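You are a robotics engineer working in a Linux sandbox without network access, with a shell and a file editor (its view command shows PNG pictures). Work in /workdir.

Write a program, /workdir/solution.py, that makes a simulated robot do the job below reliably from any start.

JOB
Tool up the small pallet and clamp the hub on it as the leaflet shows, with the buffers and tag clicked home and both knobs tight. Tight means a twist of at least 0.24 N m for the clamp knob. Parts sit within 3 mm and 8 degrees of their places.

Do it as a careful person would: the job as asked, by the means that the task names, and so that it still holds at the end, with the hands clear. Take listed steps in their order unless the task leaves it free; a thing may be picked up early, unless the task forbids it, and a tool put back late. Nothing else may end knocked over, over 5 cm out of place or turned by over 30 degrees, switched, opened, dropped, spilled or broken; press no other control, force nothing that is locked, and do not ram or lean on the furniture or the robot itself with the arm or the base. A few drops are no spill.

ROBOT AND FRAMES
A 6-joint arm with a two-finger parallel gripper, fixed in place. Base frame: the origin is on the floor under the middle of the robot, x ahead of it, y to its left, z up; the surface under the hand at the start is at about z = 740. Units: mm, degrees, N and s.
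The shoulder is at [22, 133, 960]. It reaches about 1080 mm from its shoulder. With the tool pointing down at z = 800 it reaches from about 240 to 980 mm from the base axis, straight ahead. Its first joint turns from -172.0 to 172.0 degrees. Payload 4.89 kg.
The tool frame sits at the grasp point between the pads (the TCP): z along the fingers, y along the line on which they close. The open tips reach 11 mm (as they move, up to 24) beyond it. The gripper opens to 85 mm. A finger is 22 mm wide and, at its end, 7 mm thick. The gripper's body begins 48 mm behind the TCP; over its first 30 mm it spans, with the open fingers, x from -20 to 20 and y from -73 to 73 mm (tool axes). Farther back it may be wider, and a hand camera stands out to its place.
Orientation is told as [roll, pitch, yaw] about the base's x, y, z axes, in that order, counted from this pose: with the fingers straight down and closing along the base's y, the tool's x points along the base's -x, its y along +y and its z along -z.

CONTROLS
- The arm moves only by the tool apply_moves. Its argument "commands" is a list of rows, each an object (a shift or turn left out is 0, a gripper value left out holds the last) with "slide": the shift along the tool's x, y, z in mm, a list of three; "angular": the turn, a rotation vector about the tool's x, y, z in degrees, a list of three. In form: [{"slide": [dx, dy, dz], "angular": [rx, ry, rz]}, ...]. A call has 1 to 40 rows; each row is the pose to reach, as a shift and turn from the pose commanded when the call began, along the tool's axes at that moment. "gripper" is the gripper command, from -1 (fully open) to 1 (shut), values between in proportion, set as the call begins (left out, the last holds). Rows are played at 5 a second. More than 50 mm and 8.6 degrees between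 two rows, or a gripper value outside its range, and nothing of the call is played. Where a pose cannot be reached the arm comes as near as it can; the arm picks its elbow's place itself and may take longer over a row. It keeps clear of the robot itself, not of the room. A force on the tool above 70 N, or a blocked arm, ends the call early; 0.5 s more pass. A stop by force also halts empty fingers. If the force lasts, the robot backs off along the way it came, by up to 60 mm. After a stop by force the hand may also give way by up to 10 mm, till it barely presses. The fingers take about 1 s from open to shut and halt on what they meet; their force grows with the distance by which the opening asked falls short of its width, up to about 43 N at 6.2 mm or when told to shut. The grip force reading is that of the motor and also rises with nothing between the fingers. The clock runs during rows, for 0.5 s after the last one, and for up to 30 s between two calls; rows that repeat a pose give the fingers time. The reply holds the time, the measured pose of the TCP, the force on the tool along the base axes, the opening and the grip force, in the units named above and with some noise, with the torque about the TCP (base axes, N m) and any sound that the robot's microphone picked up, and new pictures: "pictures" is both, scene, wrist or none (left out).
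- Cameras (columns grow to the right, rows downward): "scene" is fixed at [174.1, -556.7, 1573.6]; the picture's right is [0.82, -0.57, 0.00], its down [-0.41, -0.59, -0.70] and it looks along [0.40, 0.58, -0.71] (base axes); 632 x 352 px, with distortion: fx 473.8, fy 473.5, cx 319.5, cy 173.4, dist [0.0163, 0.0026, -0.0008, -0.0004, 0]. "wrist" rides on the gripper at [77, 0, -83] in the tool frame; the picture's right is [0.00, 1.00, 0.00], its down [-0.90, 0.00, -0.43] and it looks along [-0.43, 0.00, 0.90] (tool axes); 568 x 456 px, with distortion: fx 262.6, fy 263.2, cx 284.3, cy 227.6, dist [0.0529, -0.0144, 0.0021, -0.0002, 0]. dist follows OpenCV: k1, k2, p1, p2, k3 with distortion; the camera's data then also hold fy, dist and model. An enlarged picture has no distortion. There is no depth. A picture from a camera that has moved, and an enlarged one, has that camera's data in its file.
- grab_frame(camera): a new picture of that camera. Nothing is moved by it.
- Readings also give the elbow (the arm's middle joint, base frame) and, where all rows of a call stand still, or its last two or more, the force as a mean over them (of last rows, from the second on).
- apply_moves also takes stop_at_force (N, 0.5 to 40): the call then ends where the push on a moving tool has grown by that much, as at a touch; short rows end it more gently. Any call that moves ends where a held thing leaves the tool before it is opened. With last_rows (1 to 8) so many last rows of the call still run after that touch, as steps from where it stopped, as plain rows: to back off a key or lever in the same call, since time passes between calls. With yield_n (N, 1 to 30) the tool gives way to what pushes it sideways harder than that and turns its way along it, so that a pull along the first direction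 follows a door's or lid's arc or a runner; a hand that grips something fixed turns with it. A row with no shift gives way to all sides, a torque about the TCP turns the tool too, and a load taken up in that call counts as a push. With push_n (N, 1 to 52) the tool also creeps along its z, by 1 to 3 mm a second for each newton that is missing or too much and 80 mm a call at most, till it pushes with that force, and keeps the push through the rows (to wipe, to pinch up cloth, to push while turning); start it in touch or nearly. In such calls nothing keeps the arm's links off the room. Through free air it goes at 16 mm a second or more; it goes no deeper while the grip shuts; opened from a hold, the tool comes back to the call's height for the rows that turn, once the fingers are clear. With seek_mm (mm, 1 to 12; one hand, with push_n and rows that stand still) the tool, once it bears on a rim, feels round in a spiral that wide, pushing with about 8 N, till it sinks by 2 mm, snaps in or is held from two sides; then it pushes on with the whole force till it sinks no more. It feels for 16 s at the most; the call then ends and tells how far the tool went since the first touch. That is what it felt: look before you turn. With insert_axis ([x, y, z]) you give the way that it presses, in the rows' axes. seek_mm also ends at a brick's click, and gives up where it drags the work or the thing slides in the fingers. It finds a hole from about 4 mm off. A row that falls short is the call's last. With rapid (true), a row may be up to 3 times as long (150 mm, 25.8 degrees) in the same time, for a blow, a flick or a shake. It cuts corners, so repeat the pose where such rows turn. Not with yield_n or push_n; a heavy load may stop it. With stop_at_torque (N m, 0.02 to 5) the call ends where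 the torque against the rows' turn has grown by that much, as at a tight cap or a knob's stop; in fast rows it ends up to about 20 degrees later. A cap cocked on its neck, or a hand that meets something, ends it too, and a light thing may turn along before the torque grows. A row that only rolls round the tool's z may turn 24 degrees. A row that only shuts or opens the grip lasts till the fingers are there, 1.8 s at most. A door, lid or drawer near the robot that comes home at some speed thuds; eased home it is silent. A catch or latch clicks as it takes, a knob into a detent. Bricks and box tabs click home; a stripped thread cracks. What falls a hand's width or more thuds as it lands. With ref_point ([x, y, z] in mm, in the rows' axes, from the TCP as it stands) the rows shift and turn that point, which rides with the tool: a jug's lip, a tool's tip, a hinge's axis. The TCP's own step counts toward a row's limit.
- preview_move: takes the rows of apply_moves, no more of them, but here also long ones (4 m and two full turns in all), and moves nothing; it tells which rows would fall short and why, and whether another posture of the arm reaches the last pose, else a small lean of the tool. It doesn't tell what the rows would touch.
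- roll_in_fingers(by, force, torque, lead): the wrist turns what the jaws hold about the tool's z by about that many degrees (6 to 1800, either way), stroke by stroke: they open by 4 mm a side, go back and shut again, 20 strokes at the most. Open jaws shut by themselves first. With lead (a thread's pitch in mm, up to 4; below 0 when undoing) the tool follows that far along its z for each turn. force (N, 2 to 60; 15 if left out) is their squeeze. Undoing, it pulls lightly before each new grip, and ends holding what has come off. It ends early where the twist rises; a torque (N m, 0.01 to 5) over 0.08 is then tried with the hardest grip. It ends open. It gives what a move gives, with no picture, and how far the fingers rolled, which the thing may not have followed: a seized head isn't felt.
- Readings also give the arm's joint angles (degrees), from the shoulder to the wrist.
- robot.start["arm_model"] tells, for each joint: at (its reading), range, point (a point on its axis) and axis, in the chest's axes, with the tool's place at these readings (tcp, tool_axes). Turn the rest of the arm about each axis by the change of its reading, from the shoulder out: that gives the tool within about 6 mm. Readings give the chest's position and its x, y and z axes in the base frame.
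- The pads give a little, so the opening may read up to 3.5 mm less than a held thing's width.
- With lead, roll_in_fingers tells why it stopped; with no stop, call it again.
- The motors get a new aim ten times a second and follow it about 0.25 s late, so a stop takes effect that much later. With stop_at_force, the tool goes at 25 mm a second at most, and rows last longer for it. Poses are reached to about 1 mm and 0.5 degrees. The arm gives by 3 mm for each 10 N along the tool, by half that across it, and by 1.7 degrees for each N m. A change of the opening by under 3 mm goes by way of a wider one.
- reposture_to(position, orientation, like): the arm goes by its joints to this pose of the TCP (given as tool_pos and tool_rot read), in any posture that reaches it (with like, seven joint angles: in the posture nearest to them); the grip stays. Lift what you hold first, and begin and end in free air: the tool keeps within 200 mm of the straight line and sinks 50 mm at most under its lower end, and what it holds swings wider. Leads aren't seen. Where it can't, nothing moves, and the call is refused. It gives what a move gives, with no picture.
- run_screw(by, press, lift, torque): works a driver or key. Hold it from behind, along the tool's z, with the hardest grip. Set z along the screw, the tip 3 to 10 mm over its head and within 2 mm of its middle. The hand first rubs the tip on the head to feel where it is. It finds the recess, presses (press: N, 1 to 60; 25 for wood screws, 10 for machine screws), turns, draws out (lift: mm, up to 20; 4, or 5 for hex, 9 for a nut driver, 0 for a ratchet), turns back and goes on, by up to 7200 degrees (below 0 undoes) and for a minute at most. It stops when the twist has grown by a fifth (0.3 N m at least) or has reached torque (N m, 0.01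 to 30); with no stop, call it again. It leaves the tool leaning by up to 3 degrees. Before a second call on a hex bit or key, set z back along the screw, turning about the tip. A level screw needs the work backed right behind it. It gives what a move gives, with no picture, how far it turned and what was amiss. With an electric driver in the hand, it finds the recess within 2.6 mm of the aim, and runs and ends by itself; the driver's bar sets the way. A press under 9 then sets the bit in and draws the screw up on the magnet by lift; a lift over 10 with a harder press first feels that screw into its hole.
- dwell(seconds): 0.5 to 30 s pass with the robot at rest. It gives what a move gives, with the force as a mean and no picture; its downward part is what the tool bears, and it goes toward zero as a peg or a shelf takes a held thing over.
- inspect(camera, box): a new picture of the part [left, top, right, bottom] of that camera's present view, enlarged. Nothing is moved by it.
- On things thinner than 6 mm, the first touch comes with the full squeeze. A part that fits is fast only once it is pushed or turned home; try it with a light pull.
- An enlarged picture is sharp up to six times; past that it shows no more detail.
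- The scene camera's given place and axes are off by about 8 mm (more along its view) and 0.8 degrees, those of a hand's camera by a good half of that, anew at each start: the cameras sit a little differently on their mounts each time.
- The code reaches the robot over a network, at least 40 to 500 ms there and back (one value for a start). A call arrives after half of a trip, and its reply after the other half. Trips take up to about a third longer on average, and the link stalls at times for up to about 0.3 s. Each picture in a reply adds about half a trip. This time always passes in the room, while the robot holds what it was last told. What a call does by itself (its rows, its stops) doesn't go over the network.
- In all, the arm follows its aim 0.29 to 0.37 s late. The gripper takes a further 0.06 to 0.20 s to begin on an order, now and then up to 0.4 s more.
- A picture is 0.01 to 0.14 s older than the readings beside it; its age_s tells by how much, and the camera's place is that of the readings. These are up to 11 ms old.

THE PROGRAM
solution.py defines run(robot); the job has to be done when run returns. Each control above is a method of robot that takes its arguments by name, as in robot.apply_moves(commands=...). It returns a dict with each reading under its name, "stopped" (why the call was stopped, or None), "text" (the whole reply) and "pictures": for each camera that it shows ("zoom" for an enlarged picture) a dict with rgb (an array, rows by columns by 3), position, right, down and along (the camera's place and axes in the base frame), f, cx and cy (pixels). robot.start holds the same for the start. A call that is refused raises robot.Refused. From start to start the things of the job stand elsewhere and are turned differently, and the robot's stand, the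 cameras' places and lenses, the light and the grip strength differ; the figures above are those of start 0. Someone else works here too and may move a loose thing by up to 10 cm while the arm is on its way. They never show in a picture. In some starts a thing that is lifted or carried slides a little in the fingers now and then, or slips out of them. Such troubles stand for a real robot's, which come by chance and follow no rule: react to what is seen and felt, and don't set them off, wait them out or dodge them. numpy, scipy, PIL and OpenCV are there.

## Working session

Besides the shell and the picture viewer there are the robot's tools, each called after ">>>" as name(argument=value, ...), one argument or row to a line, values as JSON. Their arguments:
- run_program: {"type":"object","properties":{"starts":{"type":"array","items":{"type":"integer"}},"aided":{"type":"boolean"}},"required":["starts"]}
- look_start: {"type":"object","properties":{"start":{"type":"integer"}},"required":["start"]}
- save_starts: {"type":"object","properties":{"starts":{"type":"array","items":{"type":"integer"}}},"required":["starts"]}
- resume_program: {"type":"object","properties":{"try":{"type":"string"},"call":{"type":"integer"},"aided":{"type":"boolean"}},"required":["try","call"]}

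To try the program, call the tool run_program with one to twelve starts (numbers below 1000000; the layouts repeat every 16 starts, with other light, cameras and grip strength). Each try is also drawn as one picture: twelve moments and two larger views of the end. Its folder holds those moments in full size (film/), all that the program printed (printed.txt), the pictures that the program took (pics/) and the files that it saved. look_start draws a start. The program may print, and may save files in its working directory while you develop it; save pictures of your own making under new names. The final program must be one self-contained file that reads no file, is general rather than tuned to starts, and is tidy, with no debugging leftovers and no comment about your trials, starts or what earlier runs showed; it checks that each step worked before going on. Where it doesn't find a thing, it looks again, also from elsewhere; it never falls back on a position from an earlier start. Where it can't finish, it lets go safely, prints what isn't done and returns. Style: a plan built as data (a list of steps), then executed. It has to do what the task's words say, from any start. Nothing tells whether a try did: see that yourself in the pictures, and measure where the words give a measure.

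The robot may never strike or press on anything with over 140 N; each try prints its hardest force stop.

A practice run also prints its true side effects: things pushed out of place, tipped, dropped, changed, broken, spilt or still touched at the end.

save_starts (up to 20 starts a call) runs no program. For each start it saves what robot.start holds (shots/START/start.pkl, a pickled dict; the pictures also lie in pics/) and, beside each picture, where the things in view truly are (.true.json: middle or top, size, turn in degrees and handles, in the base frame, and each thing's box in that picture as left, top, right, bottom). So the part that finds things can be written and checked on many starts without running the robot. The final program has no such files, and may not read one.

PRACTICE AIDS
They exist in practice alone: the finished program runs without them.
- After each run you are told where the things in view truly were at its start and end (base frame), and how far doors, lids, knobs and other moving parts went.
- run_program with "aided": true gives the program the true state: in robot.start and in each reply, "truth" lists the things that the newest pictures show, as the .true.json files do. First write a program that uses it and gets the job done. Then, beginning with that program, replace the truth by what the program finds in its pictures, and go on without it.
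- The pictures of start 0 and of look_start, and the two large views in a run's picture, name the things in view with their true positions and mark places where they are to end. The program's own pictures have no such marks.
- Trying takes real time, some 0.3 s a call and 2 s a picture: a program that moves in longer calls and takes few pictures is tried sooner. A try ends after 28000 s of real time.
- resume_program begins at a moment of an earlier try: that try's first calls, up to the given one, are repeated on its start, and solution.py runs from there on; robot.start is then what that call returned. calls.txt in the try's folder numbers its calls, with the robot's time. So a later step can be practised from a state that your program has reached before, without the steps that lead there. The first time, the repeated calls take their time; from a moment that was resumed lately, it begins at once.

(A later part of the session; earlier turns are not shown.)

```bash
cd /workdir && cat src/30_arm.py src/40_bench.py
```

```text
# ---------------------------------------------------------------- the arm

POINTING_DOWN = np.diag([-1.0, 1.0, -1.0])


def tool_rotation(yaw, tilt=0.0, roll=0.0):
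    """A positive tilt lowers the camera, a negative one raises it."""
    return turn(z=yaw) @ turn(y=-tilt) @ turn(x=roll) @ POINTING_DOWN


class Arm:
    """Moves the robot, and keeps track of the pose that it was last told."""

    def __init__(self, robot):
        self.robot = robot
        self.reply = robot.start
        self.sounds = []
        self.forget_aim()
        model = robot.start["arm_model"]
        points, axes = np.array(model["point"]), np.array(model["axis"])
        self.shoulder = points[0] + robot.start["chest position"]
        self.offset = (points[6] - points[0]) @ axes[1]
        self.upper_arm = length(np.cross(points[3] - points[1], axes[1]))
        self.forearm = length(np.cross(points[4] - points[3], axes[1]))
        self.wrist = abs((points[6] - points[5]) @ axes[5])
        self.hand = (model["tcp"] - points[5]) @ axes[6]
        self.roll_limit = min(np.abs(model["range"][6])) - 3

    @property
    def tool(self):
        roll, pitch, yaw = self.reply["tool_rot"]
        return pose(self.reply["tool_pos"], tool_rotation(yaw, -pitch, roll))

    @property
    def opening(self):
        return self.reply["opening"]

    def bearing(self, point):
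        return heading(point - self.shoulder)

    def radius(self, point):
        return length((point - self.shoulder)[..., :2])

    def around(self, radius, bearing, z):
        return np.r_[self.shoulder[:2] + radius * compass(1, bearing)[0, :2], z]

    def posture(self, tool):
        """The last joint's angle and balls that cover the links, or None out of reach."""
        along = tool[:3, 2]
        head = tool[:3, 3] - self.hand * along
        if self.radius(head) < 290:
            return None
        swing = self.bearing(head) - np.degrees(np.arcsin(self.offset / self.radius(head)))
        ahead, side = compass(4, swing)[:2]
        outward = unit(np.cross(along, side))
        wrist = head - self.wrist * outward - self.offset * side
        span = length(wrist - self.shoulder)
        roll = heading([-outward @ tool[:3, 0], outward @ tool[:3, 1]])
        if (not 200 < span < self.upper_arm + self.forearm - 4 or abs(along @ side) > 0.93
                or abs(roll) > self.roll_limit or (wrist - self.shoulder) @ ahead < 130):
            return None
        line = unit(wrist - self.shoulder)
        foot = (self.upper_arm ** 2 - self.forearm ** 2 + span ** 2) / (2 * span)
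        elbow = (self.shoulder + foot * line
                 + np.sqrt(self.upper_arm ** 2 - foot ** 2) * np.cross(line, side))
        centres = np.vstack([np.linspace(wrist, elbow, 10),
                             np.linspace(wrist - 25 * side, wrist + self.offset * side, 6),
                             np.linspace(head - (self.wrist + 25) * outward, head, 5),
                             np.linspace(head - 25 * along, head + 100 * along, 5)])
        return roll, np.c_[centres, np.full(len(centres), 47.0)]

    def sweep(self, start, end):
        """Poses from start to end, round the base, that keep the wrist off its stops."""
        def coordinates(tool):
            roll, pitch, yaw = Rotation.from_matrix(
                tool[:3, :3] @ POINTING_DOWN).as_euler("xyz", degrees=True)
            at, posture = tool[:3, 3], self.posture(tool)
            joint = posture[0] if posture else self.reply["joint angles"][-1]
            spin = wrap(yaw - self.bearing(at) + joint) - joint
            return np.array([self.radius(at), self.bearing(at), at[2], spin, -pitch, roll])

        first, last = coordinates(start), coordinates(end)
        count = 2 + int(np.max(np.abs(last - first) / [15, 1.5, 15, 8, 5, 5]))
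        return [pose(self.around(radius, bearing, z), tool_rotation(bearing + spin, tilt, roll))
                for radius, bearing, z, spin, tilt, roll in np.linspace(first, last, count)[1:]]

    def follow(self, path, pace=36.0, **options):
        """Goes through the poses at up to pace mm a row; tells why it stopped, if it did."""
        path = [self.aim] + list(path)
        legs = [inverse(a) @ b for a, b in zip(path, path[1:])]
        ends = np.cumsum([0] + [max(length(leg[:3, 3]) / pace, length(rotvec(leg)) / 7.5, 1e-6)
                                for leg in legs])
        easing = [gap / pace for gap in (0.0, 2.5, 11.0, 28.0)
                  if gap / pace < min(1, ends[-1] / 2)]
        cruise = np.linspace(easing[-1], ends[-1] - easing[-1],
                             2 + int(ends[-1] - 2 * easing[-1]))[1:-1]
        rows = []
        for moment in np.r_[easing[1:], cruise, ends[-1] - easing[::-1]]:
            leg = min(np.searchsorted(ends, moment), len(legs)) - 1
            share = (moment - ends[leg]) / (ends[leg + 1] - ends[leg])
            rows.append(path[leg] @ pose(share * legs[leg][:3, 3],
                                         turn(*share * rotvec(legs[leg]))))
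        while rows:
            steps = [inverse(self.aim) @ row for row in rows[:40]]
            count = next((i for i, step in enumerate(steps) if length(rotvec(step)) > 150), 40)
            commands = [{"slide": step[:3, 3].tolist(), "angular": rotvec(step).tolist()}
                        for step in steps[:count]]
            self.call("apply_moves", commands=commands, **options)
            if self.reply["stopped"]:
                self.forget_aim()
                return self.reply["stopped"]
            spread = np.eye(6)
            spread[:3, 3:] = np.radians(np.cross((rows[:count][-1] - self.aim)[:3, 3], np.eye(3)))
            self.doubt = spread @ self.doubt @ spread.T + np.diag(np.repeat([0.04, 0.01], 3) ** 2)
            self.aim, rows = rows[:count][-1], rows[count:]
        return self.correct_aim(turned=length(rotvec(inverse(path[0]) @ path[-1])) > 1)

    def forget_aim(self):
        self.aim, self.doubt = self.tool, np.diag(np.repeat([1.0, 0.4], 3) ** 2)

    def correct_aim(self, turned):
        """Filters the scatter of single moves out of what is known of the commanded pose."""
        miss = np.r_[(self.tool - self.aim)[:3, 3], rotvec(self.tool @ inverse(self.aim))]
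        if length(miss[:3]) > 5 or length(miss[3:]) > 2:
            self.forget_aim()
            return "the pose was not reached"
        scatter = np.diag(np.repeat([0.4, 0.25 if turned else 2.0], 3) ** 2)
        gain = self.doubt @ np.linalg.inv(self.doubt + scatter)
        change = gain @ miss
        self.aim = pose(self.aim[:3, 3] + change[:3], turn(*change[3:]) @ self.aim[:3, :3])
        self.doubt = self.doubt - gain @ self.doubt
        return None

    def go(self, path, pace=36.0, **options):
        stopped = self.follow(path, pace, **options)
        if stopped:
            raise Setback(f"a move ended early ({stopped})")

    def grip(self, width):
        command = float(np.clip(1 - width / 42.5, -1, 1))
        self.call("apply_moves", commands=[{}], gripper=command)

    def call(self, control, **arguments):
        try:
            self.reply = getattr(self.robot, control)(**arguments)
        except self.robot.Refused as refusal:
            raise Setback(f"the robot refused a move ({refusal})") from refusal
        if self.reply.get("heard"):
            self.sounds.append(str(self.reply["heard"]))
        return self.reply["stopped"]


# ---------------------------------------------------------------- the bench

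def hand_balls(opening):
    """Balls (x, y, z, radius) in the tool frame that cover the gripper and its camera."""
    half, tip = opening / 2, finger_reach(opening)
    balls = [(0, y, -68, 21) for y in (-50, -25, 0, 25, 50)]
    balls += [(0, 0, -100, 42), (0, 0, -130, 42), (83, 0, -96, 31), (55, 0, -115, 24)]
    for side in (-1, 1):
        balls += [(x, side * (half + 3.5), tip - back, 3.5)
                  for x in (-8, -4, 0, 4, 8) for back in (3.5, 8, 14, 20, 27, 34)]
        for x in (-4, 4):
            balls += [(x, side * (half + 9), tip - back, 5) for back in (13, 20, 27, 34)]
            balls += [(x, side * (half + 13), tip - 47, 12)]
            balls += [(x, side * y, z, 15)
                      for y, z in np.linspace((half + 22, tip - 56), (55, -64), 3)]
    return np.array(balls, float)


@dataclass(eq=False)
class Sighting:
    part: Part
    frame: np.ndarray
    score: float

    @property
    def middle(self):
        return carry(self.frame, self.part.shape.middle)


class Bench:
    """What is known of the table: where things are, and how to move among them."""

    def __init__(self, robot, parts):
        self.arm = Arm(robot)
        self.wanted = list(parts)
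        self.lens = robot.start["pictures"]["wrist"]
        self.mount, self.tint = np.zeros(7), np.ones(3)
        self.camera_in_tool = inverse(self.arm.tool) @ View(self.lens, self.mount, self.tint).given
        scene = robot.start["pictures"]["scene"]
        self.centre = (scene["position"]
                       + scene["along"] * (TABLE_Z - scene["position"][2]) / scene["along"][2])
        self.table, self.scans = TABLE_Z, 0
        self.pallet = self.leaflet = None
        self.assembly = list(BARE_PALLET)
        self.clutter = self.boards = self.occupied = np.zeros((0, 3))
        self.loose, self.dismissed = [], []
        self.held = None  # a Sighting in the tool frame

    def on_table(self, point):
        return np.r_[point[:2], self.table]

    def picture(self, box_):
        reply = self.arm.robot.inspect(camera="wrist", box=[int(round(edge)) for edge in box_])
        view = View(reply["pictures"]["zoom"], self.mount, self.tint)
        view.tool = view.given @ inverse(self.camera_in_tool)
        view.screens = finger_model(view.tool, self.arm.opening)
        return view

    def look(self, point, radius):
        """An enlarged picture of what lies within radius of the point."""
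        height, width = self.lens["rgb"].shape[:2]
        camera = self.arm.tool @ self.camera_in_tool @ pose(self.mount[:3], turn(*self.mount[3:6]))
        local = carry(inverse(camera), point)
        middle = [self.lens["cx"], self.lens["cy"]] + self.lens["f"] * local[:2] / local[2]
        half = np.clip(self.lens["f"] * radius / local[2], height / 12, height / 2.1)
        half = np.array([half * width / height, half])
        middle = np.clip(middle, half, [width, height] - half)
        return self.picture([*(middle - half), *(middle + half)])

    def look_wide(self):
        """Two pictures that cover the camera's view beyond the fingertips."""
        height, width = self.lens["rgb"].shape[:2]
        return [self.picture([left, 0.1 * height, left + width / 2, 0.6 * height])
                for left in (0, width / 2)]

    def fixtures(self):
        placed = [(self.assembly, self.pallet), (LEAFLET, self.leaflet)]
        return [(shape, frame @ place) for model, frame in placed if frame is not None
                for shape, place in model]

    def obstacles(self, without=None):
        points = [self.clutter, [(0, 0, 0)]]
        points += [carry(other.frame, other.part.shape.skin)
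                   for other in self.loose if other is not without]
        if self.pallet is not None:
            points += [carry(self.pallet @ place, shape.skin) for shape, place in self.assembly]
        if self.leaflet is not None:
            points.append(carry(self.leaflet, LEAFLET_FACE))
        return cKDTree(np.vstack(points), balanced_tree=False, compact_nodes=False)

    def clearance(self, tool, balls, obstacles, enough=20.0):
        """The gap that the arm and these balls on the tool leave; -inf out of reach."""
        posture = self.arm.posture(tool)
        if posture is None:
            return -np.inf
        balls = np.vstack([np.c_[carry(tool, balls[:, :3]), balls[:, 3]], posture[1]])
        bulky = balls[:, 3] > 6
        gaps = [enough, np.min(balls[bulky, 2] - balls[bulky, 3]) - self.table]
        for group in (balls[bulky], balls[~bulky]):
            distances = obstacles.query(group[:, :3], distance_upper_bound=enough + group[:, 3].max())
            gaps.append(np.min(distances[0] - group[:, 3]))
        return min(gaps)

    def moving_balls(self):
        balls = hand_balls(self.arm.opening)
        if self.held:
            points = carry(self.held.frame, self.held.part.shape.skin)
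            points = points[::max(1, len(points) // 150)]
            balls = np.vstack([balls, np.c_[points, np.ones(len(points))]])
        return balls

    def waypoint(self, tool, z, radius):
        """The pose raised to z and drawn in to radius, or as far as the arm's reach demands."""
        at = tool[:3, 3]
        for drawn in np.arange(min(radius, self.arm.radius(at)), 300, -10):
            result = pose(self.arm.around(drawn, self.arm.bearing(at), max(z, at[2])), tool[:3, :3])
            if self.arm.posture(result):
                return result
        return tool

    def travel(self, goal):
        """Goes to the goal by the shortest route that clears what is known to be in the way."""
        arm, balls, obstacles = self.arm, self.moving_balls(), self.obstacles()
        ends = [self.clearance(end, balls, obstacles) for end in (arm.aim, goal)]
        if ends[1] < 0:
            raise Setback("the place is out of reach")
        needed = [min(15.0, max(gap, -10) - 1.5) for gap in ends]
        for z, radius in [(z, radius) for z in (0, 110, 150, 200, 270, 340)
                          for radius in (np.inf, 800, 650)]:
            z = max(z + self.table, min(arm.aim[2, 3], goal[2, 3]))
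            stops = [arm.aim, self.waypoint(arm.aim, z, np.inf), self.waypoint(arm.aim, z, radius),
                     self.waypoint(goal, z, radius), self.waypoint(goal, z, np.inf), goal]
            path = [tool for a, b in zip(stops, stops[1:]) if not np.allclose(a, b)
                    for tool in arm.sweep(a, b)] or [goal]
            if all(self.clearance(tool, balls, obstacles)
                   >= min(15.0, *(gap + 0.2 * length(tool[:2, 3] - end[:2, 3])
                                  for gap, end in zip(needed, (arm.aim, goal))))
                   for tool in path):
                return arm.go(path)
        raise Setback("no clear route was found")

    def visit(self, choices):
        """Goes to the first of these poses that is in reach and well clear; tells if there was one."""
        balls, obstacles = self.moving_balls(), self.obstacles()
        goal = next((tool for tool in choices if self.clearance(tool, balls, obstacles) > 15), None)
        if goal is not None:
            self.travel(goal)
        return goal is not None

    def viewpoints(self, point, offsets, rotations=()):
        """Tool poses that have the point at one of these places in the tool frame."""
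        bearing = self.arm.bearing(point)
        spares = [tool_rotation(bearing + spin, tilt) for spin, tilt in
                  ((0, 0), (60, 0), (-60, 0), (150, 0), (-160, 0), (0, 15), (0, 30), (0, 42))]
        return [pose(point - rotation @ offset, rotation)
                for group in (rotations, spares) for offset in offsets for rotation in group]

    def scan(self):
        """Pictures of the whole table from three arcs round the base, from new places each time."""
        arm, views = self.arm, []
        spread, inward = [(1.0, 0), (0.75, 60), (1.2, 25)][self.scans % 3]
        self.scans += 1
        arm.grip(85)
        middle = arm.bearing(self.centre)
        for radius, turns in ((440, (-42, 0, 42)), (630, (48, 16, -16, -48)),
                              (820, (-50, -30, -10, 10, 30, 50))):
            for bearing in middle + spread * np.array(turns):
                if self.visit([pose(arm.around(radius - inward, bearing, TABLE_Z + 315),
                                    tool_rotation(bearing))]):
                    views += self.look_wide()
        return views

    def scan_near(self, point):
        """Pictures of the surroundings of the point, from several sides."""
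        views = []
        if not self.held:
            self.arm.grip(85)
        for ahead, aside in ((-70, -80), (-70, 80), (50, 0)):
            if self.visit(self.viewpoints(point, [(ahead, aside, 290), (ahead, aside, 230)])):
                views += self.look_wide()
        if not views:
            raise Setback("the place cannot be seen")
        return views

    def calibrate_camera(self):
        views, deck = [], carry(self.pallet, DECK * UP)
        for spin, tilt, offset in ((0, 0, (40, 90, 170)), (0, 0, (40, -90, 170)),
                                   (-100, 15, (20, 0, 190)), (0, -15, (30, 0, 150)),
                                   (80, 0, (20, 0, 230)), (150, 0, (10, 0, 170))):
            rotation = tool_rotation(self.arm.bearing(deck) + spin, tilt)
            if self.visit([pose(deck - rotation @ offset + rise * UP, rotation) for rise in (0, 70)]):
                views.append(self.look(deck, 140))
        if len(views) < 4:
            raise Setback("the pallet cannot be seen from enough sides")
        mount, pallet, misfit = calibrate(views, self.pallet)
        if misfit > 0.6:
            raise Setback("the camera could not be calibrated on the pallet")
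        self.mount, self.table = mount, pallet[2, 3]
        self.pallet = pose(pallet[:3, 3], turn(z=heading(pallet[:3, 0])))

    def map_clutter(self, views):
        """Marks what is large and not of the table's colour as an obstacle."""
        def patches(masks, height, width):
            points = grid(self.on_table(self.centre) + height * UP, 750, 3.0)
            found = np.uint8(blend(views, masks, points)[0] > 0.6)
            brush = cv2.getStructuringElement(cv2.MORPH_ELLIPSE, (width // 3,) * 2)
            _, labels, stats, _ = cv2.connectedComponentsWithStats(
                cv2.morphologyEx(found, cv2.MORPH_OPEN, brush))
            points = points[(labels > 0) & (stats[labels, cv2.CC_STAT_AREA] * 9 > 2600)]
            return points[self.off_pallet(points) > 0.5 * height]

        self.boards = patches([view.colour("wood") for view in views], 18, 15)
        dark = patches([np.float32(view.shade() < 0.5) for view in views], 50, 15)
        flat = patches([view.colour("blue") for view in views], 4, 45)
        self.clutter = np.vstack([flat, self.boards, self.boards - 7 * UP, self.boards - 14 * UP]
                                 + [dark - drop * UP for drop in range(0, 50, 10)])

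    def is_bare(self, points):
        """Which points lie within the stretch of table on which things have been seen."""
        hull = ConvexHull(self.occupied[:, :2]).equations
        return (points[:, :2] @ hull[:, :2].T + hull[:, 2]).max(1) < 0

    def off_pallet(self, points):
        """How far points lie beyond the pallet's outline."""
        return (np.abs(carry(inverse(self.pallet), points)) - PLATE.hull.max(0))[..., :2].max(-1)

    def floors(self, point):
        """The heights at which something may rest here: on the table, or on or in a plate."""
        off_hole = min(length(carry(inverse(self.pallet), point)[:2] - hole) for hole, _ in RINGS)
        off_board = np.min(length(self.boards[:, :2] - point[:2]), initial=np.inf)
        heights = [(0, self.off_pallet(point) > -10), (DECK, self.off_pallet(point) < 8),
                   (DECK - 9, off_hole < 12), (18, off_board < 8), (8.5, off_board < 8)]
        return [self.table + height for height, possible in heights if possible]

    def take_stock(self, views, centre, reach, fallen=None):
        """Renews the list of loose parts round about centre; the fallen kind may lie in any way."""
        views = [view.behind(self.fixtures()[1:]) for view in views]
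        centre = self.on_table(centre)
        found = [old for old in self.loose if np.abs(old.middle - centre)[:2].max() > reach - 10
                 or len(nearest_views(views, old.middle, 2)) < 2
                 or not (is_upright(old.frame) or old.part is fallen)]
        for part in dict.fromkeys(self.wanted):
            rests = part.rests if part is fallen else [pose()]
            for score, frame in detect(views, part, centre, reach, rests, self.floors):
                new = Sighting(part, frame, score / part.clarity)
                doubted = any(old.part is part and length(old.middle - new.middle) < 25
                              for old in self.dismissed)
                if new.score > (0.75 if doubted else 0.55):
                    found.append(new)
        fitted = [carry(self.pallet @ place, shape.middle) for shape, place in self.assembly[1:]]
        self.loose = []
        for new in sorted(found, key=lambda sighting: -sighting.score):
            if (all(length(new.middle - other.middle) > 0.45 * (new.part.width + other.part.width)
                    for other in self.loose)
                    and length(new.middle - fitted).min() > 12 and self.lacks(new.part)):
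                self.loose.append(new)

    def lacks(self, part):
        return sum(seen.part is part for seen in self.loose) < self.wanted.count(part)

    def search_round(self, point, part):
        self.take_stock(self.scan_near(self.on_table(point)), point, 240, fallen=part)

    def survey(self, fallen=None):
        """Looks over the whole table, and calibrates the camera if that is still to do."""
        views = self.scan()
        if self.leaflet is None or not self.mount.any():
            pixels = np.vstack([view.rgb[::8, ::8].reshape(-1, 3) for view in views]) + 1
            cast = np.median(pixels / pixels.mean(1, keepdims=True), 0)
            self.tint = self.tint * cast
            for view in views:
                view.rgb /= cast
            score, pallet = find_pallet(views, self.assembly, self.on_table(self.centre), 600)
            if score < 0.4:
                raise Setback("the pallet was not found")
            self.pallet, self.centre = pallet, self.on_table(pallet[:3, 3])
            self.leaflet = find_leaflet(views, self.centre, self.arm.bearing(self.centre))[1]
            self.calibrate_camera()
            for view in views:
                view.remount(self.mount)
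            self.leaflet = find_leaflet(views, self.centre, self.arm.bearing(self.centre))[1]
        self.map_clutter([view.behind(self.fixtures()[1:]) for view in views])
        self.loose = []
        self.take_stock(views, self.centre, 750, fallen)
        self.occupied = np.vstack([self.occupied, carry(self.pallet, PLATE.hull)]
                                  + [seen.middle for seen in self.loose if seen.score > 0.8])

    def past_held(self, view):
        """The view, with the part in the hand as a screen."""
        return view.behind([(self.held.part.shape, view.tool @ self.held.frame)] if self.held else [])

    def track_pallet(self, views):
        """Renews the pallet's pose; if it is not where it was, finds it again and gives way."""
        views = [self.past_held(view) for view in views]
        score, frame = match(views[-1:], self.assembly, self.pallet, 8, 1.0, 900)
        share, frame = fit(views, self.assembly, frame, (3, 3, 0.7, 0, 0, 2), (3, 1.5, 0.8, 0.4, 0.4))
        if min(match([view], self.assembly, frame, 1, 1.0, 900)[0] for view in views) > 0.4:
            self.pallet = frame
            return
        centre = self.on_table(self.pallet[:3, 3])
        views = [self.past_held(view) for view in self.scan_near(centre)]
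        score, frame = find_pallet(views, self.assembly, centre, 350)
        if score > 0.35:
            self.pallet = frame
        raise Setback("the pallet was not where it had been")
```

```bash
cd /workdir && cat src/50_fitter.py src/90_plan.py
```

```text
# ---------------------------------------------------------------- handling

TILTS = (-62, 28)  # how far the tool can tilt close to the table
SPARE = 12.0       # how much wider than a part the fingers open
PITCH = 1.25       # of the studs
SNUG, TIGHT = 0.3, 0.4  # the twists in N m to which a knob is run down, and then tightened


@dataclass(frozen=True)
class Step:
    action: str          # "set", "click", "screw" or "tighten"
    part: Part
    at: tuple            # on the pallet
    level: float         # of the part's foot over the pallet's top, when it is home
    travel: float        # from the first touch to home
    yaw: float = 0.0

    @property
    def place(self):
        return pose((*self.at, DECK + self.level), turn(z=self.yaw))


def grip_width(part, in_tool):
    if part is STRAP:
        return np.ptp(carry(in_tool, part.shape.hull)[:, 1])
    return part.width


class Fitter:
    """Picks parts up and fits them to the pallet."""

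    def __init__(self, bench):
        self.bench, self.arm = bench, bench.arm
        self.seen_in_hand = None
        self.last_held_at = None
        self.placed = False  # whether the present step's part may be in its place already
        self.fast = False    # whether it has been found to be clicked home, or tight

    # -- finding and picking

    def grasp(self, sighting, yaw, tilt):
        """The tool pose that holds the part, with the fingertips just clear of its floor."""
        part, frame = sighting.part, sighting.frame
        rotation = tool_rotation(yaw, tilt)
        reach = finger_reach(grip_width(part, pose(rot=rotation.T) @ frame))
        waist = carry(frame, part.waist * UP)
        floor = carry(frame, part.shape.hull)[:, 2].min()
        tips = waist + (5 if is_upright(frame) and not tilt else 7) * rotation[:, 2]
        tips[2] = max(tips[2], floor + 1.8 + 11 * abs(rotation[2, 0]))
        return pose(tips - reach * rotation[:, 2], rotation)

    def placings(self, step, in_tool):
        """The tool poses, in the pallet's frame, that put a part so held into its place."""
        return [step.place @ pose(rot=turn(z=yaw)) @ inverse(in_tool)
                for yaw in np.arange(0, 360, step.part.period or 10)]

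    def merit(self, tool, balls, obstacles):
        """How good a pose is: clear of things, with the wrist near the middle of its range."""
        gap = self.bench.clearance(tool, balls, obstacles, 12.0)
        if gap < 0.5:
            return -np.inf
        return min(gap, 6) + 0.3 * gap - 0.008 * abs(self.arm.posture(tool)[0])

    def next_rest(self, part, in_tool):
        """The most upright way to set down a part so held: its lean, and the tool's tilt."""
        in_hand = heading([-in_tool[2, 2], in_tool[0, 2]])
        for rest in sorted([0.0] + [lean(lie) for lie in part.shape.lies]):
            for tilt in (wrap(rest - in_hand), wrap(-rest - in_hand)):
                if TILTS[0] - 6 <= tilt <= TILTS[1] + 6:
                    return rest, tilt
        return 180.0, 0.0

    def choose_grasp(self, step, sighting):
        """The best yaw and tilt; if possible, such that the part can go straight to its place."""
        part, frame, bench = sighting.part, sighting.frame, self.bench
        obstacles = bench.obstacles(without=sighting)
        if abs(frame[2, 2]) < 0.99:
            yaws = heading(frame[:3, 2]) + np.array([0, 180])
        else:
            yaws = heading(frame[:3, 0]) + np.arange(0, 360, part.flats or 10)
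        choices = []
        for tilts in ([0], range(TILTS[0], 46, 5)):
            for yaw, tilt in ((yaw, tilt) for yaw in yaws for tilt in tilts):
                tool = self.grasp(sighting, yaw, tilt)
                in_tool = inverse(tool) @ frame
                width = grip_width(part, in_tool)
                balls = hand_balls(min(width + SPARE, 85))
                merit = self.merit(tool, balls, obstacles)
                for near in (tool @ pose((0, 0, -20)), tool @ pose((0, 0, -55)),
                             shifted(tool, 15 * UP)):
                    merit = merit if np.isinf(merit) else min(merit, self.merit(near, balls, obstacles))
                if np.isinf(merit):
                    continue
                direct = is_upright(frame) and not tilt and width < part.width + 5
                if direct and part.period > 45:
                    onward = max(self.merit(bench.pallet @ placing, balls, obstacles)
                                 for placing in self.placings(step, in_tool))
                    direct = np.isfinite(onward)
                    merit += 0.3 * (onward - 9) if direct else 0
                rest, down = self.next_rest(part, in_tool)
                merit -= 3 * (not direct) + 0.2 * rest + 0.02 * (width - part.width)
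                merit -= sum(2.5 * max(angle / limit for limit in TILTS) ** 2 for angle in (tilt, down))
                choices.append((merit, yaw, tilt))
            if choices and max(choices)[0] > 3:
                break
        if not choices:
            raise Setback(f"the {part.name} cannot be reached")
        return max(choices)[1:]

    def locate(self, step):
        """Looks at a loose part from above; searches ever wider if it is not there."""
        bench, part = self.bench, step.part
        sighting = max((seen for seen in bench.loose if seen.part is part), default=None,
                       key=lambda seen: seen.score + (bench.off_pallet(seen.middle) < 20))
        if sighting is None:
            bench.survey(fallen=part)
            raise Setback(f"no {part.name} was in sight")
        try:
            rotations = [tool_rotation(*self.choose_grasp(step, sighting))]
        except Setback:
            rotations = []
        offsets = [(60, 0, 110), (35, 0, 130), (0, 0, 140), (0, 0, 200)]
        self.arm.grip(85)
        if bench.visit(bench.viewpoints(sighting.middle, offsets, rotations)):
            above = bench.look(sighting.middle, 35 + part.shape.size).behind(bench.fixtures()[1:])
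            score, frame = match_turned([above], part, sighting.frame, (-8, -4, 0, 4, 8), 9, 0.75)
            if score * colour_weight([above], part, frame) > 0.55 * part.clarity:
                sighting.frame = frame
                return sighting, above
        self.dismiss(sighting)

    def dismiss(self, sighting):
        """Gives up a sighting that a close look does not bear out, and looks round for the part."""
        self.bench.loose.remove(sighting)
        self.bench.dismissed.append(sighting)
        self.bench.search_round(sighting.middle, sighting.part)
        raise Setback(f"the {sighting.part.name} was not where it had been seen")

    def pick(self, step):
        """Takes a loose part in the hand, and lifts it a little."""
        bench, arm, part = self.bench, self.arm, step.part
        sighting, above = self.locate(step)
        yaw, tilt = self.choose_grasp(step, sighting)
        self.hover(sighting, self.grasp(sighting, yaw, tilt))
        close = bench.look(sighting.middle, part.shape.size + 6).behind(bench.fixtures()[1:])
        frame = recognise([above, close], part, sighting.middle, part.rests,
                          bench.floors(sighting.middle))[1]
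        frame = fit([above, close], alone(part), frame, (3, 3, 0.8, 0, 0, 3),
                    axes=pose(sighting.middle))[1]
        if match([close], alone(part), frame, 0.5, 0.5, 200)[0] < 0.55 * part.clarity:
            self.dismiss(sighting)
        before, sighting.frame = sighting.frame, frame
        turned = wrap(rotvec(frame @ inverse(before))[2],
                      (part.period or 360) if abs(frame[2, 2]) > 0.99 else 360)
        if abs(lean(frame) - lean(before)) > 10 or abs(turned) > 12:
            raise Setback(f"the {part.name} lies otherwise than it seemed")
        self.close_on(sighting, self.grasp(sighting, yaw + turned, tilt))
        bench.loose.remove(sighting)
        if arm.follow([shifted(arm.aim, 15 * UP)], pace=5, stop_at_force=15) and self.still_holding():
            self.let_go(arm.opening + SPARE)
            self.placed = True
            raise Setback(f"the {part.name} does not come off")

    def hover(self, sighting, tool):
        self.arm.grip(grip_width(sighting.part, inverse(tool) @ sighting.frame) + SPARE)
        self.bench.travel(tool @ pose((0, 0, -50)))

    def close_on(self, sighting, tool):
        """Goes in along the fingers, shuts them on the part, and notes how it lies in them."""
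        arm, part, frame = self.arm, sighting.part, sighting.frame
        width = grip_width(part, inverse(tool) @ frame)
        if arm.follow([tool @ pose((0, 0, -40)), tool], pace=5, stop_at_force=8):
            self.let_go(width + SPARE)
            raise Setback(f"the fingers met something on the way to the {part.name}")
        arm.grip(0)
        if abs(arm.opening - width) > 3.5:
            self.let_go(max(width, arm.opening) + SPARE)
            raise Setback(f"the fingers did not close on the {part.name}")
        in_tool = inverse(arm.tool) @ frame
        if part.flats or abs(frame[2, 2]) < 0.99:
            along = frame[:3, 0] if abs(frame[2, 2]) > 0.99 else frame[:3, 2]
            askew = wrap(heading(along) - heading(arm.tool[:3, 1]) + 90, part.flats or 180)
            in_tool[:3, :3] = arm.tool[:3, :3].T @ turn(z=-askew) @ frame[:3, :3]
        in_tool[1, 3] -= carry(in_tool, part.waist * UP)[1]
        self.bench.held = Sighting(part, in_tool, sighting.score)
        self.seen_in_hand = self.look_in_hand(in_tool, 1.0)[1]
        self.last_held_at = arm.tool[:3, 3]

    def look_in_hand(self, expected, reach):
        """The score and the pose in the tool frame of the held part, as the camera sees it."""
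        part = self.bench.held.part
        view = self.bench.look(carry(self.arm.tool @ expected, part.shape.middle), part.shape.size + 6)
        frame = match([view], alone(part), view.tool @ expected, reach, 0.5, 200)[1]
        axes = pose(carry(frame, part.waist * UP), view.tool[:3, :3])
        slack = (1.5, 0.3, 0.3 * reach, 0.2, 0.7 * reach, 0.5)
        frame = fit([view], alone(part), frame, slack, axes=axes)[1]
        return match([view], alone(part), frame, 0.5, 0.5, 200)[0], inverse(view.tool) @ frame

    def check_hold(self):
        """Makes sure that the part is still in the hand, and follows it if it has slid."""
        held = self.bench.held
        if not self.still_holding():
            raise Setback(f"the {held.part.name} slipped out of the fingers")
        self.last_held_at = self.arm.tool[:3, 3]
        score, seen = self.look_in_hand(self.seen_in_hand, 6.0)
        view_line = unit(held.middle - self.bench.camera_in_tool[:3, 3])
        slide = carry(seen, held.part.shape.hull) - carry(self.seen_in_hand, held.part.shape.hull)
        if length(np.cross(slide, view_line)).mean() > 0.3:
            held.frame = seen @ inverse(self.seen_in_hand) @ held.frame
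            self.seen_in_hand = seen

    def still_holding(self):
        held = self.bench.held
        return abs(self.arm.opening - grip_width(held.part, held.frame)) < 3.5

    def let_go(self, width):
        """Opens the fingers and draws them back along themselves."""
        self.arm.grip(width)
        self.bench.held = None
        self.arm.follow([self.arm.aim @ pose((0, 0, -45))], pace=8)

    # -- setting down

    def set_down(self):
        """Puts the held part on a free spot of the table, as upright as the hold allows."""
        bench, arm, held = self.bench, self.arm, self.bench.held
        obstacles = bench.obstacles()
        spots = grid(bench.on_table(bench.centre), 500, 20.0).reshape(-1, 3)
        spots = spots[bench.is_bare(spots) & (np.abs(arm.radius(spots) - 620) < 190)]
        room = np.minimum(obstacles.query(spots + 10 * UP, distance_upper_bound=90)[0], 90)
        spots = spots[np.argsort(0.03 * length(spots - arm.tool[:3, 3]) - room)[:60:2]]
        balls = hand_balls(min(arm.opening + SPARE, 85))

        def standing(spot, yaw):
            rotation = tool_rotation(yaw, self.next_rest(held.part, held.frame)[1])
            hull = carry(held.frame, held.part.shape.hull) @ rotation.T
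            return pose(spot - [*(rotation @ held.middle)[:2], hull[:, 2].min()], rotation)

        merit, _, spot, yaw = max(
            (min(self.merit(shifted(standing(spot, yaw), rise * UP), balls, obstacles)
                 for rise in (0, 40)) - 0.1 * rank, (rank, yaw), spot, yaw)
            for rank, spot in enumerate(spots) for yaw in range(0, 360, 20))
        if np.isinf(merit):
            raise Setback(f"there is no room to set the {held.part.name} down")
        bench.travel(shifted(standing(spot, yaw), 25 * UP))
        self.check_hold()
        tool = standing(spot, yaw)
        arm.follow([shifted(tool, 20 * UP), shifted(tool, 4 * UP)], pace=5, stop_at_force=4)
        arm.follow([shifted(arm.aim, -12 * UP)], pace=0.5, stop_at_force=2.5)
        bench.loose.append(Sighting(held.part, arm.tool @ held.frame, 3.0))
        self.let_go(arm.opening + SPARE)

    # -- fitting

    def fit_to_insert(self, step):
        """Whether the part is so held that it can go into its place without a new grip."""
        bench, held = self.bench, self.bench.held
        balls, obstacles = hand_balls(self.arm.opening + 8), bench.obstacles()
        return (lean(held.frame) > 168 and grip_width(held.part, held.frame) < held.part.width + 5
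                and any(np.isfinite(self.merit(bench.pallet @ placing, balls, obstacles))
                        for placing in self.placings(step, held.frame)))

    def bring_over(self, step):
        """Holds the part over its place; gives the part's pose for when it is home."""
        bench, arm = self.bench, self.arm
        balls, obstacles = hand_balls(arm.opening + 8), bench.obstacles()
        placing = max(self.placings(step, bench.held.frame),
                      key=lambda tool: self.merit(bench.pallet @ tool, balls, obstacles)
                      - 0.01 * length((tool @ bench.camera_in_tool)[:2, 3]))
        seated = placing @ bench.held.frame
        target = (bench.pallet @ seated)[:3, 3] + step.travel * UP
        rotation = (bench.pallet @ placing)[:3, :3]
        if not bench.visit(bench.viewpoints(target, [(70, 0, 125), (60, 0, 160)], [rotation])):
            raise Setback("the pallet cannot be reached")
        above = bench.look(target, 110)
        bench.track_pallet([above])
        bench.travel(shifted(bench.pallet @ placing, (step.travel + 30) * UP))
        close = bench.look(target, 60 + step.part.shape.size)
        bench.track_pallet([above, close])
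        self.check_hold()
        return bench.pallet @ seated

    def lower(self, home, force, pace=1.2):
        """Goes down toward home until it bears with this force; gives the height that is left."""
        self.arm.follow([shifted(home, -(2 + 0.3 * force) * UP)], pace=pace, stop_at_force=force)
        return self.arm.tool[2, 3] - home[2, 3]

    def insert(self, step):
        """Brings the held part down to just over its place, and seats it."""
        arm = self.arm
        seated = self.bring_over(step)
        home = seated @ inverse(self.bench.held.frame)
        self.placed = True
        if arm.follow([shifted(home, (step.travel + rise) * UP) for rise in (23, 7)],
                      pace=5, stop_at_force=6):
            arm.follow([shifted(arm.aim, 25 * UP)], pace=5)
            raise Setback(f"the {step.part.name} did not get down to its place")
        self.seat(step, seated, (step.travel + 3) * UP)

    def seat(self, step, seated, entry):
        """Lowers the held part home from the entry, trying round about where it meets a rim."""
        arm = self.arm
        home = pose(seated[:3, 3] - arm.tool[:3, :3] @ self.bench.held.frame[:3, 3], arm.aim[:3, :3])
        arm.sounds.clear()
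        for aside in [0 * UP, *(1.2 * compass(4, heading(home[:3, 0])))]:
            arm.follow([shifted(home, entry + aside)], pace=5, stop_at_force=6)
            left = self.lower(shifted(home, aside), 6)
            if step.action == "click" and not arm.sounds and left < step.travel - 3:
                left = self.lower(shifted(home, aside), 18)
            if not self.still_holding():
                break
            if left < (step.travel - 1.2 if step.action == "screw" else 2.5):
                self.fast = step.action == "click" and ("snap" in arm.sounds or self.resists_pull())
                if self.fast or step.action != "click":
                    return self.finish(step)
            entry = (step.travel + 3) * UP
            arm.follow([shifted(arm.aim, entry - (arm.tool - home)[2, 3] * UP)], pace=5,
                       stop_at_force=15)
        arm.follow([shifted(arm.aim, 25 * UP)], pace=5, stop_at_force=15)
        raise Setback(f"the {step.part.name} did not go into its place")

    def resists_pull(self):
        stopped = self.arm.follow([shifted(self.arm.aim, 5 * UP)], pace=0.8, stop_at_force=3)
        return bool(stopped) and self.still_holding()

    def finish(self, step):
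        """Runs a knob down until it is snug; lets go."""
        self.bench.held = None
        for _ in range(5 if step.action == "screw" else 0):
            if self.roll(1800, torque=SNUG):
                break
        self.let_go(step.part.width + 8)

    def roll(self, angle, **limits):
        stopped = self.arm.call("roll_in_fingers", by=angle, force=25,
                                lead=float(np.copysign(PITCH, angle)), **limits)
        self.arm.forget_aim()
        return stopped

    def grip_in_place(self, step, seen, rolls=(0,)):
        """Takes hold of the part where it is seen on the pallet, with room for these rolls."""
        part, bench = step.part, self.bench
        sighting = Sighting(part, bench.pallet @ seen, 1.0)
        balls, obstacles = hand_balls(part.width + SPARE), bench.obstacles()
        tool = max((self.grasp(sighting, heading(sighting.frame[:3, 0]) + yaw, 0)
                    for yaw in range(0, 360, 180 if part is STRAP else 30)),
                   key=lambda tool: min(self.merit(tool @ pose(rot=turn(z=roll)), balls, obstacles)
                                        for roll in rolls))
        self.hover(sighting, tool)
        self.close_on(sighting, tool)

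    def reseat(self, step, seen):
        """Takes a part that is in its place, but not home, the rest of the way."""
        self.grip_in_place(step, seen)
        if step.part is KNOB:
            self.roll(-360)
            self.arm.grip(0)
        self.seat(step, self.bench.pallet @ step.place, (seen - step.place)[2, 3] * UP)

    def tighten(self, step, seen):
        """Turns a seated knob on by small steps; tells whether it now takes twist enough."""
        arm = self.arm
        self.grip_in_place(step, seen, range(0, 121, 20))
        twists = [0.0] * 6
        while np.mean(twists[-6:]) < TIGHT and len(twists) < 46:
            arm.call("apply_moves", commands=[{"angular": [0, 0, 1.5]}, {"angular": [0, 0, 3]}])
            twists.append(arm.reply["moment"][2])
        arm.forget_aim()
        self.let_go(KNOB.width + SPARE)
        return np.mean(twists[-6:]) >= TIGHT

    def examine(self, step):
        """The pose on the pallet in which the part is seen at or over its place, or None."""
        bench, part = self.bench, step.part
        middle = carry(bench.pallet @ step.place, part.shape.middle)
        if not bench.visit(bench.viewpoints(middle, [(-20, 0, 105), (-30, 0, 150)],
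                                            [self.arm.aim[:3, :3]])):
            raise Setback("the pallet cannot be reached")
        self.arm.grip(85)
        view = bench.look(middle, 80 + part.shape.size / 2)
        bench.track_pallet([view.behind([(part.shape, bench.pallet @ step.place)])])
        view = view.behind(bench.fixtures())
        yaws = np.arange(0, 30, 3) if part is KNOB else [0]
        score, frame = max((match_turned([view], part, shifted(bench.pallet @ step.place, rise * UP),
                                         yaws, 0.5, 0.5) for rise in range(-1, int(step.travel) + 2)),
                           key=lambda entry: entry[0] - 0.015 * entry[1][2, 3])
        score *= colour_weight([view], part, frame)
        return inverse(bench.pallet) @ frame if score > 0.45 * part.clarity else None

    # -- the steps

    def search_for_dropped(self, part):
        """Looks for a part along the way since it was last known to be in the hand."""
        start, end = self.last_held_at, self.arm.tool[:3, 3]
        count = 1 + int(length(end - start) / 200)
        for point in np.linspace(start, end, 2 * count + 1)[-2::-2]:
            self.bench.search_round(point, part)
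            if not self.bench.lacks(part):
                break

    def begin(self, step):
        """Sets out on a step; one that tightens finds its part in place already."""
        bench = self.bench
        self.placed, self.fast = step.action == "tighten", False
        if self.placed:
            bench.assembly = [(shape, place) for shape, place in bench.assembly
                              if length((place - step.place)[:3, 3]) > 1]

    def attempt(self, step):
        """Takes the step on from wherever it stands; tells whether it is done."""
        bench = self.bench
        if bench.held and not self.still_holding():
            bench.held = None
            if not self.placed:
                self.search_for_dropped(step.part)
        if bench.held or not self.placed:
            self.placed = False
            if not bench.held:
                self.pick(step)
            if not self.fit_to_insert(step):
                self.set_down()
                return False
            self.insert(step)
        seen = self.examine(step)
        if seen is None:
            self.placed = step.action == "tighten"
            self.search_for_dropped(step.part)
            raise Setback(f"the {step.part.name} does not sit in its place")
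        if (seen - step.place)[2, 3] > 2.5 or step.action == "click" and not self.fast:
            self.reseat(step, seen)
            return False
        if step.action == "tighten" and not self.fast:
            self.fast = self.tighten(step, seen)
            return False
        bench.assembly.append((step.part.shape, pose(step.place[:3, 3], seen[:3, :3])))
        if step.part in bench.wanted:
            bench.wanted.remove(step.part)
        return True

    def withdraw(self):
        """Puts down what is still in the hand, and lifts the hand clear of everything."""
        bench, arm = self.bench, self.arm
        if bench.held and self.still_holding():
            self.set_down()
        bench.held = None
        bench.travel(bench.waypoint(arm.aim, bench.table + 260, 560))
        return True


# ---------------------------------------------------------------- the plan

PLAN = (
    [Step("click", BUFFER, hole, -9, 9) for hole in CORNER_HOLES]
    + [Step("click", TAG, TAG_HOLE, -8, 8),
       Step("set", INDEX_PIN, INDEX_HOLE, -9, 9),
       Step("set", CENTRE_PIN, CENTRE_HOLE, -9, 9)]
    + [Step("set", REST_PAD, hole, -9, 9) for hole in PAD_HOLES]
    + [Step("set", HEEL_POST, hole, -9, 9) for hole in POST_HOLES]
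    + [Step("set", HUB, CENTRE_HOLE, 16, 21)]
    + [Step("set", STRAP, (71 * side, 0), 28, 21, yaw=90 - 90 * side) for side in (-1, 1)]
    + [Step("screw", KNOB, stud, 40, 9) for stud in STUDS]
    + [Step("tighten", KNOB, stud, 40, 9) for stud in STUDS])


def persist(action, tries):
    """Repeats the action until it tells of success; tells whether it did."""
    for _ in range(tries):
        try:
            if action():
                return True
        except Setback as setback:
            print(f"Setback: {setback}.")
    return False


def run(robot):
    bench = Bench(robot, [step.part for step in PLAN if step.action != "tighten"])
    fitter = Fitter(bench)
    to_do = list(PLAN)
    if persist(lambda: bench.survey() or bench.loose, 3):
        for step in PLAN:
            fitter.begin(step)
            if not persist(lambda: fitter.attempt(step), 14):
                break
            to_do.remove(step)
    persist(fitter.withdraw, 3)
    for step in to_do:
        print(f"Not done: {step.action} the {step.part.name} at {step.at} on the pallet.")
    if not to_do:
        print("The pallet is tooled up, and the hub is clamped.")
```

```bash
cd /workdir && cat dev/hooks.py brief.sh log.sh seg.sh resume.sh; cat dev/lib.py | head -80; ls runs | tail -20; ls runs/016_start5 | head -20
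```

```text
# DEV HOOKS
import time as _time, traceback as _tb, pickle as _pk
np.set_printoptions(suppress=True,linewidth=200,precision=2)
_S={'n':0,'pic':0}
def _fp(T): return f"{T[:3,3].round(1)} lean{lean(T):.1f} yaw{heading(T[:3,0]):.1f}"
def _ft(T): return f"{T[:3,3].round(2)} ax{np.degrees(T[:2,2]).round(1)} yaw{heading(T[:3,0]):.1f}"
def _wrap(cls,name,after=None,before=None):
    f=getattr(cls,name) if cls else globals()[name]
    def g(*a,**k):
        pre=before(*a,**k) if before else None
        r=f(*a,**k)
        if after: after(r,pre,*a,**k)
        return r
    setattr(cls,name,g) if cls else globals().__setitem__(name,g)
class _R:
    def __init__(s,r): s.r=r; s.start=r.start; s.Refused=r.Refused
    def __getattr__(s,n):
        def g(**k):
            r=getattr(s.r,n)(**k); _S['n']+=1
            if n=='inspect': _S['pic']+=1; print(f"      #{_S['n']} pic{_S['pic']}")
            elif 'tool_pos' in r:
                ex={a:b for a,b in r.items() if a in('heard','fingers rolled','strokes','the tool went since the first touch')}
                print(f"      #{_S['n']} t{r['clock']} {n[:5]} {len(k.get('commands',[]))}",{a:(round(b,2) if isinstance(b,float) else b) for a,b in k.items() if a!='commands'},r['tool_pos'],r['tool_rot'],'F',r['wrist_force'],'Mz',r['moment'][2],'o',r['opening'],(r['stopped'] or '')[:110],ex or '')
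            return r
        return g
_wrap(None,'calibrate',lambda r,p,*a:print('  calib',r[0],_fp(r[1]),round(r[2],3)))
_wrap(None,'find_pallet',lambda r,p,*a:print('  find_pallet',round(r[0],2),_fp(r[1])))
_wrap(None,'find_leaflet',lambda r,p,*a:print('  leaflet',round(r[0],2),_fp(r[1])))
def _m(r,p,*a,**k):
    import sys
    f=sys._getframe(2); 
    while f.f_code.co_name.startswith('<'): f=f.f_back
    if f.f_code.co_name in('pick','locate','track_pallet'): print('     match',f.f_code.co_name,round(r[0],2),(r[1]-a[2])[:3,3])
_wrap(None,'match',_m); _wrap(None,'match_turned',_m)
_wrap(Bench,'take_stock',lambda r,p,s,*a,**k:print('  stock','; '.join(f"{x.part.name} {x.score:.2f} {x.middle.round(0)}"+(f" LEAN{lean(x.frame):.0f}" if lean(x.frame)>1 else '') for x in s.loose if x not in p)),lambda s,*a,**k:list(s.loose))
_wrap(Bench,'track_pallet',lambda r,p,s,*a:print('    pallet',_fp(s.pallet)))
_wrap(Fitter,'choose_grasp',lambda r,p,s,st,sg:print('    grasp',np.array(r),'r',round(s.arm.radius(sg.middle))))
_wrap(Fitter,'look_in_hand',lambda r,p,s,e,*a:print('    inhand',round(r[0],2),_ft(r[1]),'exp',_ft(e)))
def _mt(r,p,*a,**k): _S.setdefault('mt',[]).append(round(float(r[0]),2))
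_wrap(None,'match_turned',_mt)
_wrap(Fitter,'examine',lambda r,p,s,st:print('    examine',None if r is None else (r-st.place)[:3,3].round(1),max(_S['mt'])),lambda *a:_S.update(mt=[]))
_wrap(Fitter,'reseat',None,lambda *a:print('  reseat'))
_wrap(Fitter,'lower',lambda r,p,s,h,*a,**k:print('    lower left',round(r,2),'xy',(s.arm.tool-h)[:2,3],s.arm.sounds))
_wrap(Fitter,'attempt',None,lambda s,st:print(f"== {st.part.name} {st.at} call {_S['n']} t{s.arm.reply['clock']} cpu{_time.process_time():.0f}"))
import io as _io, zlib as _z, base64 as _b64
def _names():
    N={}
    for k,v in list(globals().items()):
        if isinstance(v,Part): N[k]=v; N[k+'.shape']=v.shape
        elif isinstance(v,Shape): N[k]=v
    for i,st in enumerate(PLAN): N[f'PLAN{i}']=st
    return N
def _dump(f,st):
    ids={id(v):k for k,v in _names().items()}; ids[id(f.arm.robot)]='robot'
    class P(_pk.Pickler):
        def persistent_id(s,o):
            if isinstance(o,type) and globals().get(o.__name__) is o and o.__name__ in('Fitter','Bench','Arm','Sighting','View'): return 'cls:'+o.__name__
            if isinstance(o,np.ndarray) and o.ndim==3 and o.dtype==np.uint8: return 'img:%d,%d'%o.shape[:2]
            return ids.get(id(o))
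    b=_io.BytesIO(); P(b).dump((f,PLAN.index(st),_S['n'])); open(f"state_{_S['n']}.bin",'wb').write(_z.compress(b.getvalue()))
def _load(text,robot):
    N=_names(); N['robot']=robot
    class U(_pk.Unpickler):
        def persistent_load(s,k):
            return globals()[k[4:]] if k[:4]=='cls:' else np.zeros((*map(int,k[4:].split(',')),3),np.uint8) if k[:4]=='img:' else N[k]
    f,i,_S['n']=U(_io.BytesIO(_z.decompress(_b64.b64decode(text)))).load(); return f,i
_wrap(Fitter,'attempt',None,_dump)
_wrap(Fitter,'insert',None,_dump)
_wrap(Fitter,'set_down',None,lambda s,*a:print('  set_down',_ft(s.bench.held.frame)))
_run=run
def run(robot):
    t=_time.time()
    try: _run(_R(robot))
    except Exception: print('CRASH',_tb.format_exc())
    print('\n'*3+' '*2600+f"calls {_S['n']} pics {_S['pic']} cpu {_time.process_time():.0f} real {_time.time()-t:.0f}")
#!/bin/bash
# brief.sh N: setbacks etc. of the last N runs
cd /workdir; for r in $(ls runs | tail -${1:-1}); do echo "### $r"; awk '/^==/{h=$0} /Setback|CRASH|Error|DONE|tooled up|reseat|set_down|calls [0-9]/{if(h!=""){print h; h=""}; print}' runs/$r/printed.txt | sed 's/  */ /g; s/ t[0-9.]* cpu[0-9]*//' | cut -c1-170; done
#!/bin/bash
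# log.sh [run]: overview without per-call lines
r=${1:-$(ls /workdir/runs | tail -1)}; grep -v '^      #' /workdir/runs/$r*/printed.txt | sed 's/  */ /g' | cut -c1-${W:-200}
#!/bin/bash
# seg.sh RUN FROM TO [v]: log between two calls; v keeps the per-call lines
awk -v a=$2 -v b=$3 '/^      #/{n=substr($1,2)+0} n>=a&&n<=b' /workdir/runs/$1*/printed.txt | { [ "$4" = v ] && cat || grep -v '^      #\|match track'; } | sed 's/  */ /g; s/stop_at_force/saf/; s/stopped in row/STOP/; s/: the force on the tool changed.*//' | cut -c1-${W:-190}
#!/bin/bash
# resume.sh TRY CALL [extra files]: builds a solution.py that goes on from a saved state
cd /workdir; t=$1; c=$2; shift; shift
python3 - <<PY > /tmp/state.py
import base64
print("_STATE='%s'"%base64.b64encode(open('runs/$t/state_$c.bin','rb').read()).decode())
print('''
def _go(f,i):
    for step in PLAN[i:]:
        if step is not PLAN[i]: f.begin(step)
        if not persist(lambda: f.attempt(step), 12): print("NOT DONE",step.part.name); return
    print("ALL DONE")
def _run(robot): _go(*_load(_STATE,robot))
''')
PY
./build.sh /tmp/state.py $@
import sys,glob,json,time,pickle; sys.path.insert(0,'/workdir/dev')
from util import *
np.set_printoptions(suppress=True,linewidth=170,precision=2)
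for f in sorted(glob.glob('/workdir/src/[0-8]*.py')): exec(compile(open(f).read(),f,'exec'))
ALL=[BUFFER,TAG,CENTRE_PIN,INDEX_PIN,REST_PAD,HEEL_POST,HUB,STRAP,KNOB]
def truth(i):
    T={}
    for c in ('scene','wrist'):
        for t in json.load(open(f'/workdir/shots/{i%16}/pics/000_{c}.true.json'))['things']: T[(t['name'],tuple(t['centre']))]=t
    return list(T.values())
def draw(view,model,frame,im=None,col=(255,0,255)):
    im=np.clip(view.rgb,0,255).astype(np.uint8) if im is None else im
    P,_,_=view.contour(model,frame)
    for u,v in view.project(P): cv2.circle(im,(int(round(u*8)),int(round(v*8))),6,col,-1,cv2.LINE_AA,3)
    return im
def sheet(ims,cols,out='/workdir/pics/m.png',scale=1):
    ims=list(ims)+[0*ims[0]]*(-len(ims)%cols)
    im=np.vstack([np.hstack(ims[i:i+cols]) for i in range(0,len(ims),cols)])
    if scale!=1: im=cv2.resize(im,None,fx=scale,fy=scale,interpolation=cv2.INTER_AREA)
    Image.fromarray(im).save(out)
exec(open('/workdir/src/90_plan.py').read())
import re,io,zlib
def rundir(r): return glob.glob(f'/workdir/runs/{r}*')[0]
def state(r,call=None):
    N={'robot':None}
    for k,v in list(globals().items()):
        if isinstance(v,Part): N[k]=v; N[k+'.shape']=v.shape
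        elif isinstance(v,Shape): N[k]=v
    for i,st in enumerate(PLAN): N[f'PLAN{i}']=st
    class U(pickle.Unpickler):
        def persistent_load(s,k): return globals()[k[4:]] if k[:4]=='cls:' else np.zeros((*map(int,k[4:].split(',')),3),np.uint8) if k[:4]=='img:' else N[k]
    cs=sorted(int(re.findall(r'state_(\d+)',f)[0]) for f in glob.glob(rundir(r)+'/state_*'))
    c=max([x for x in cs if x<=call] or cs[:1]) if call else cs[0]
    return U(io.BytesIO(zlib.decompress(open(rundir(r)+f'/state_{c}.bin','rb').read()))).load()[0]
def views_of(r,lo,hi=None,bench=None):
    d=rundir(r); b=bench or state(r,lo).bench; txt=open(d+'/printed.txt').read(); V=[]; op=85
    fs=sorted(glob.glob(d+'/pics/*zoom.png'),key=lambda f:int(f.split('/')[-1].split('_')[0]))
    for l in txt.split('\n'):
        m=re.search(r'#\d+ t.* o ([\d.]+)',l)
        if m: op=float(m[1])
        m=re.search(r'#(\d+) pic(\d+)',l)
        if m and lo<=int(m[1])<=(hi or lo):
            v=View(load(fs[int(m[2])-1]),b.mount,b.tint); v.tool=v.given@inverse(b.camera_in_tool); v.screens=finger_model(v.tool,op); V.append(v)
    return V
014_start1
014_start2
014_start4
014_start6
015_start1
015_start2
015_start4
015_start6
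016_start10
016_start11
016_start12
016_start13
016_start14
016_start15
016_start3
016_start4
016_start5
016_start7
016_start8
016_start9
calls.txt
film
film.png
pics
printed.txt
solution.py
state_109.bin
state_122.bin
state_132.bin
state_145.bin
state_161.bin
state_171.bin
state_193.bin
state_200.bin
state_212.bin
state_229.bin
state_232.bin
state_242.bin
state_255.bin
state_265.bin
```

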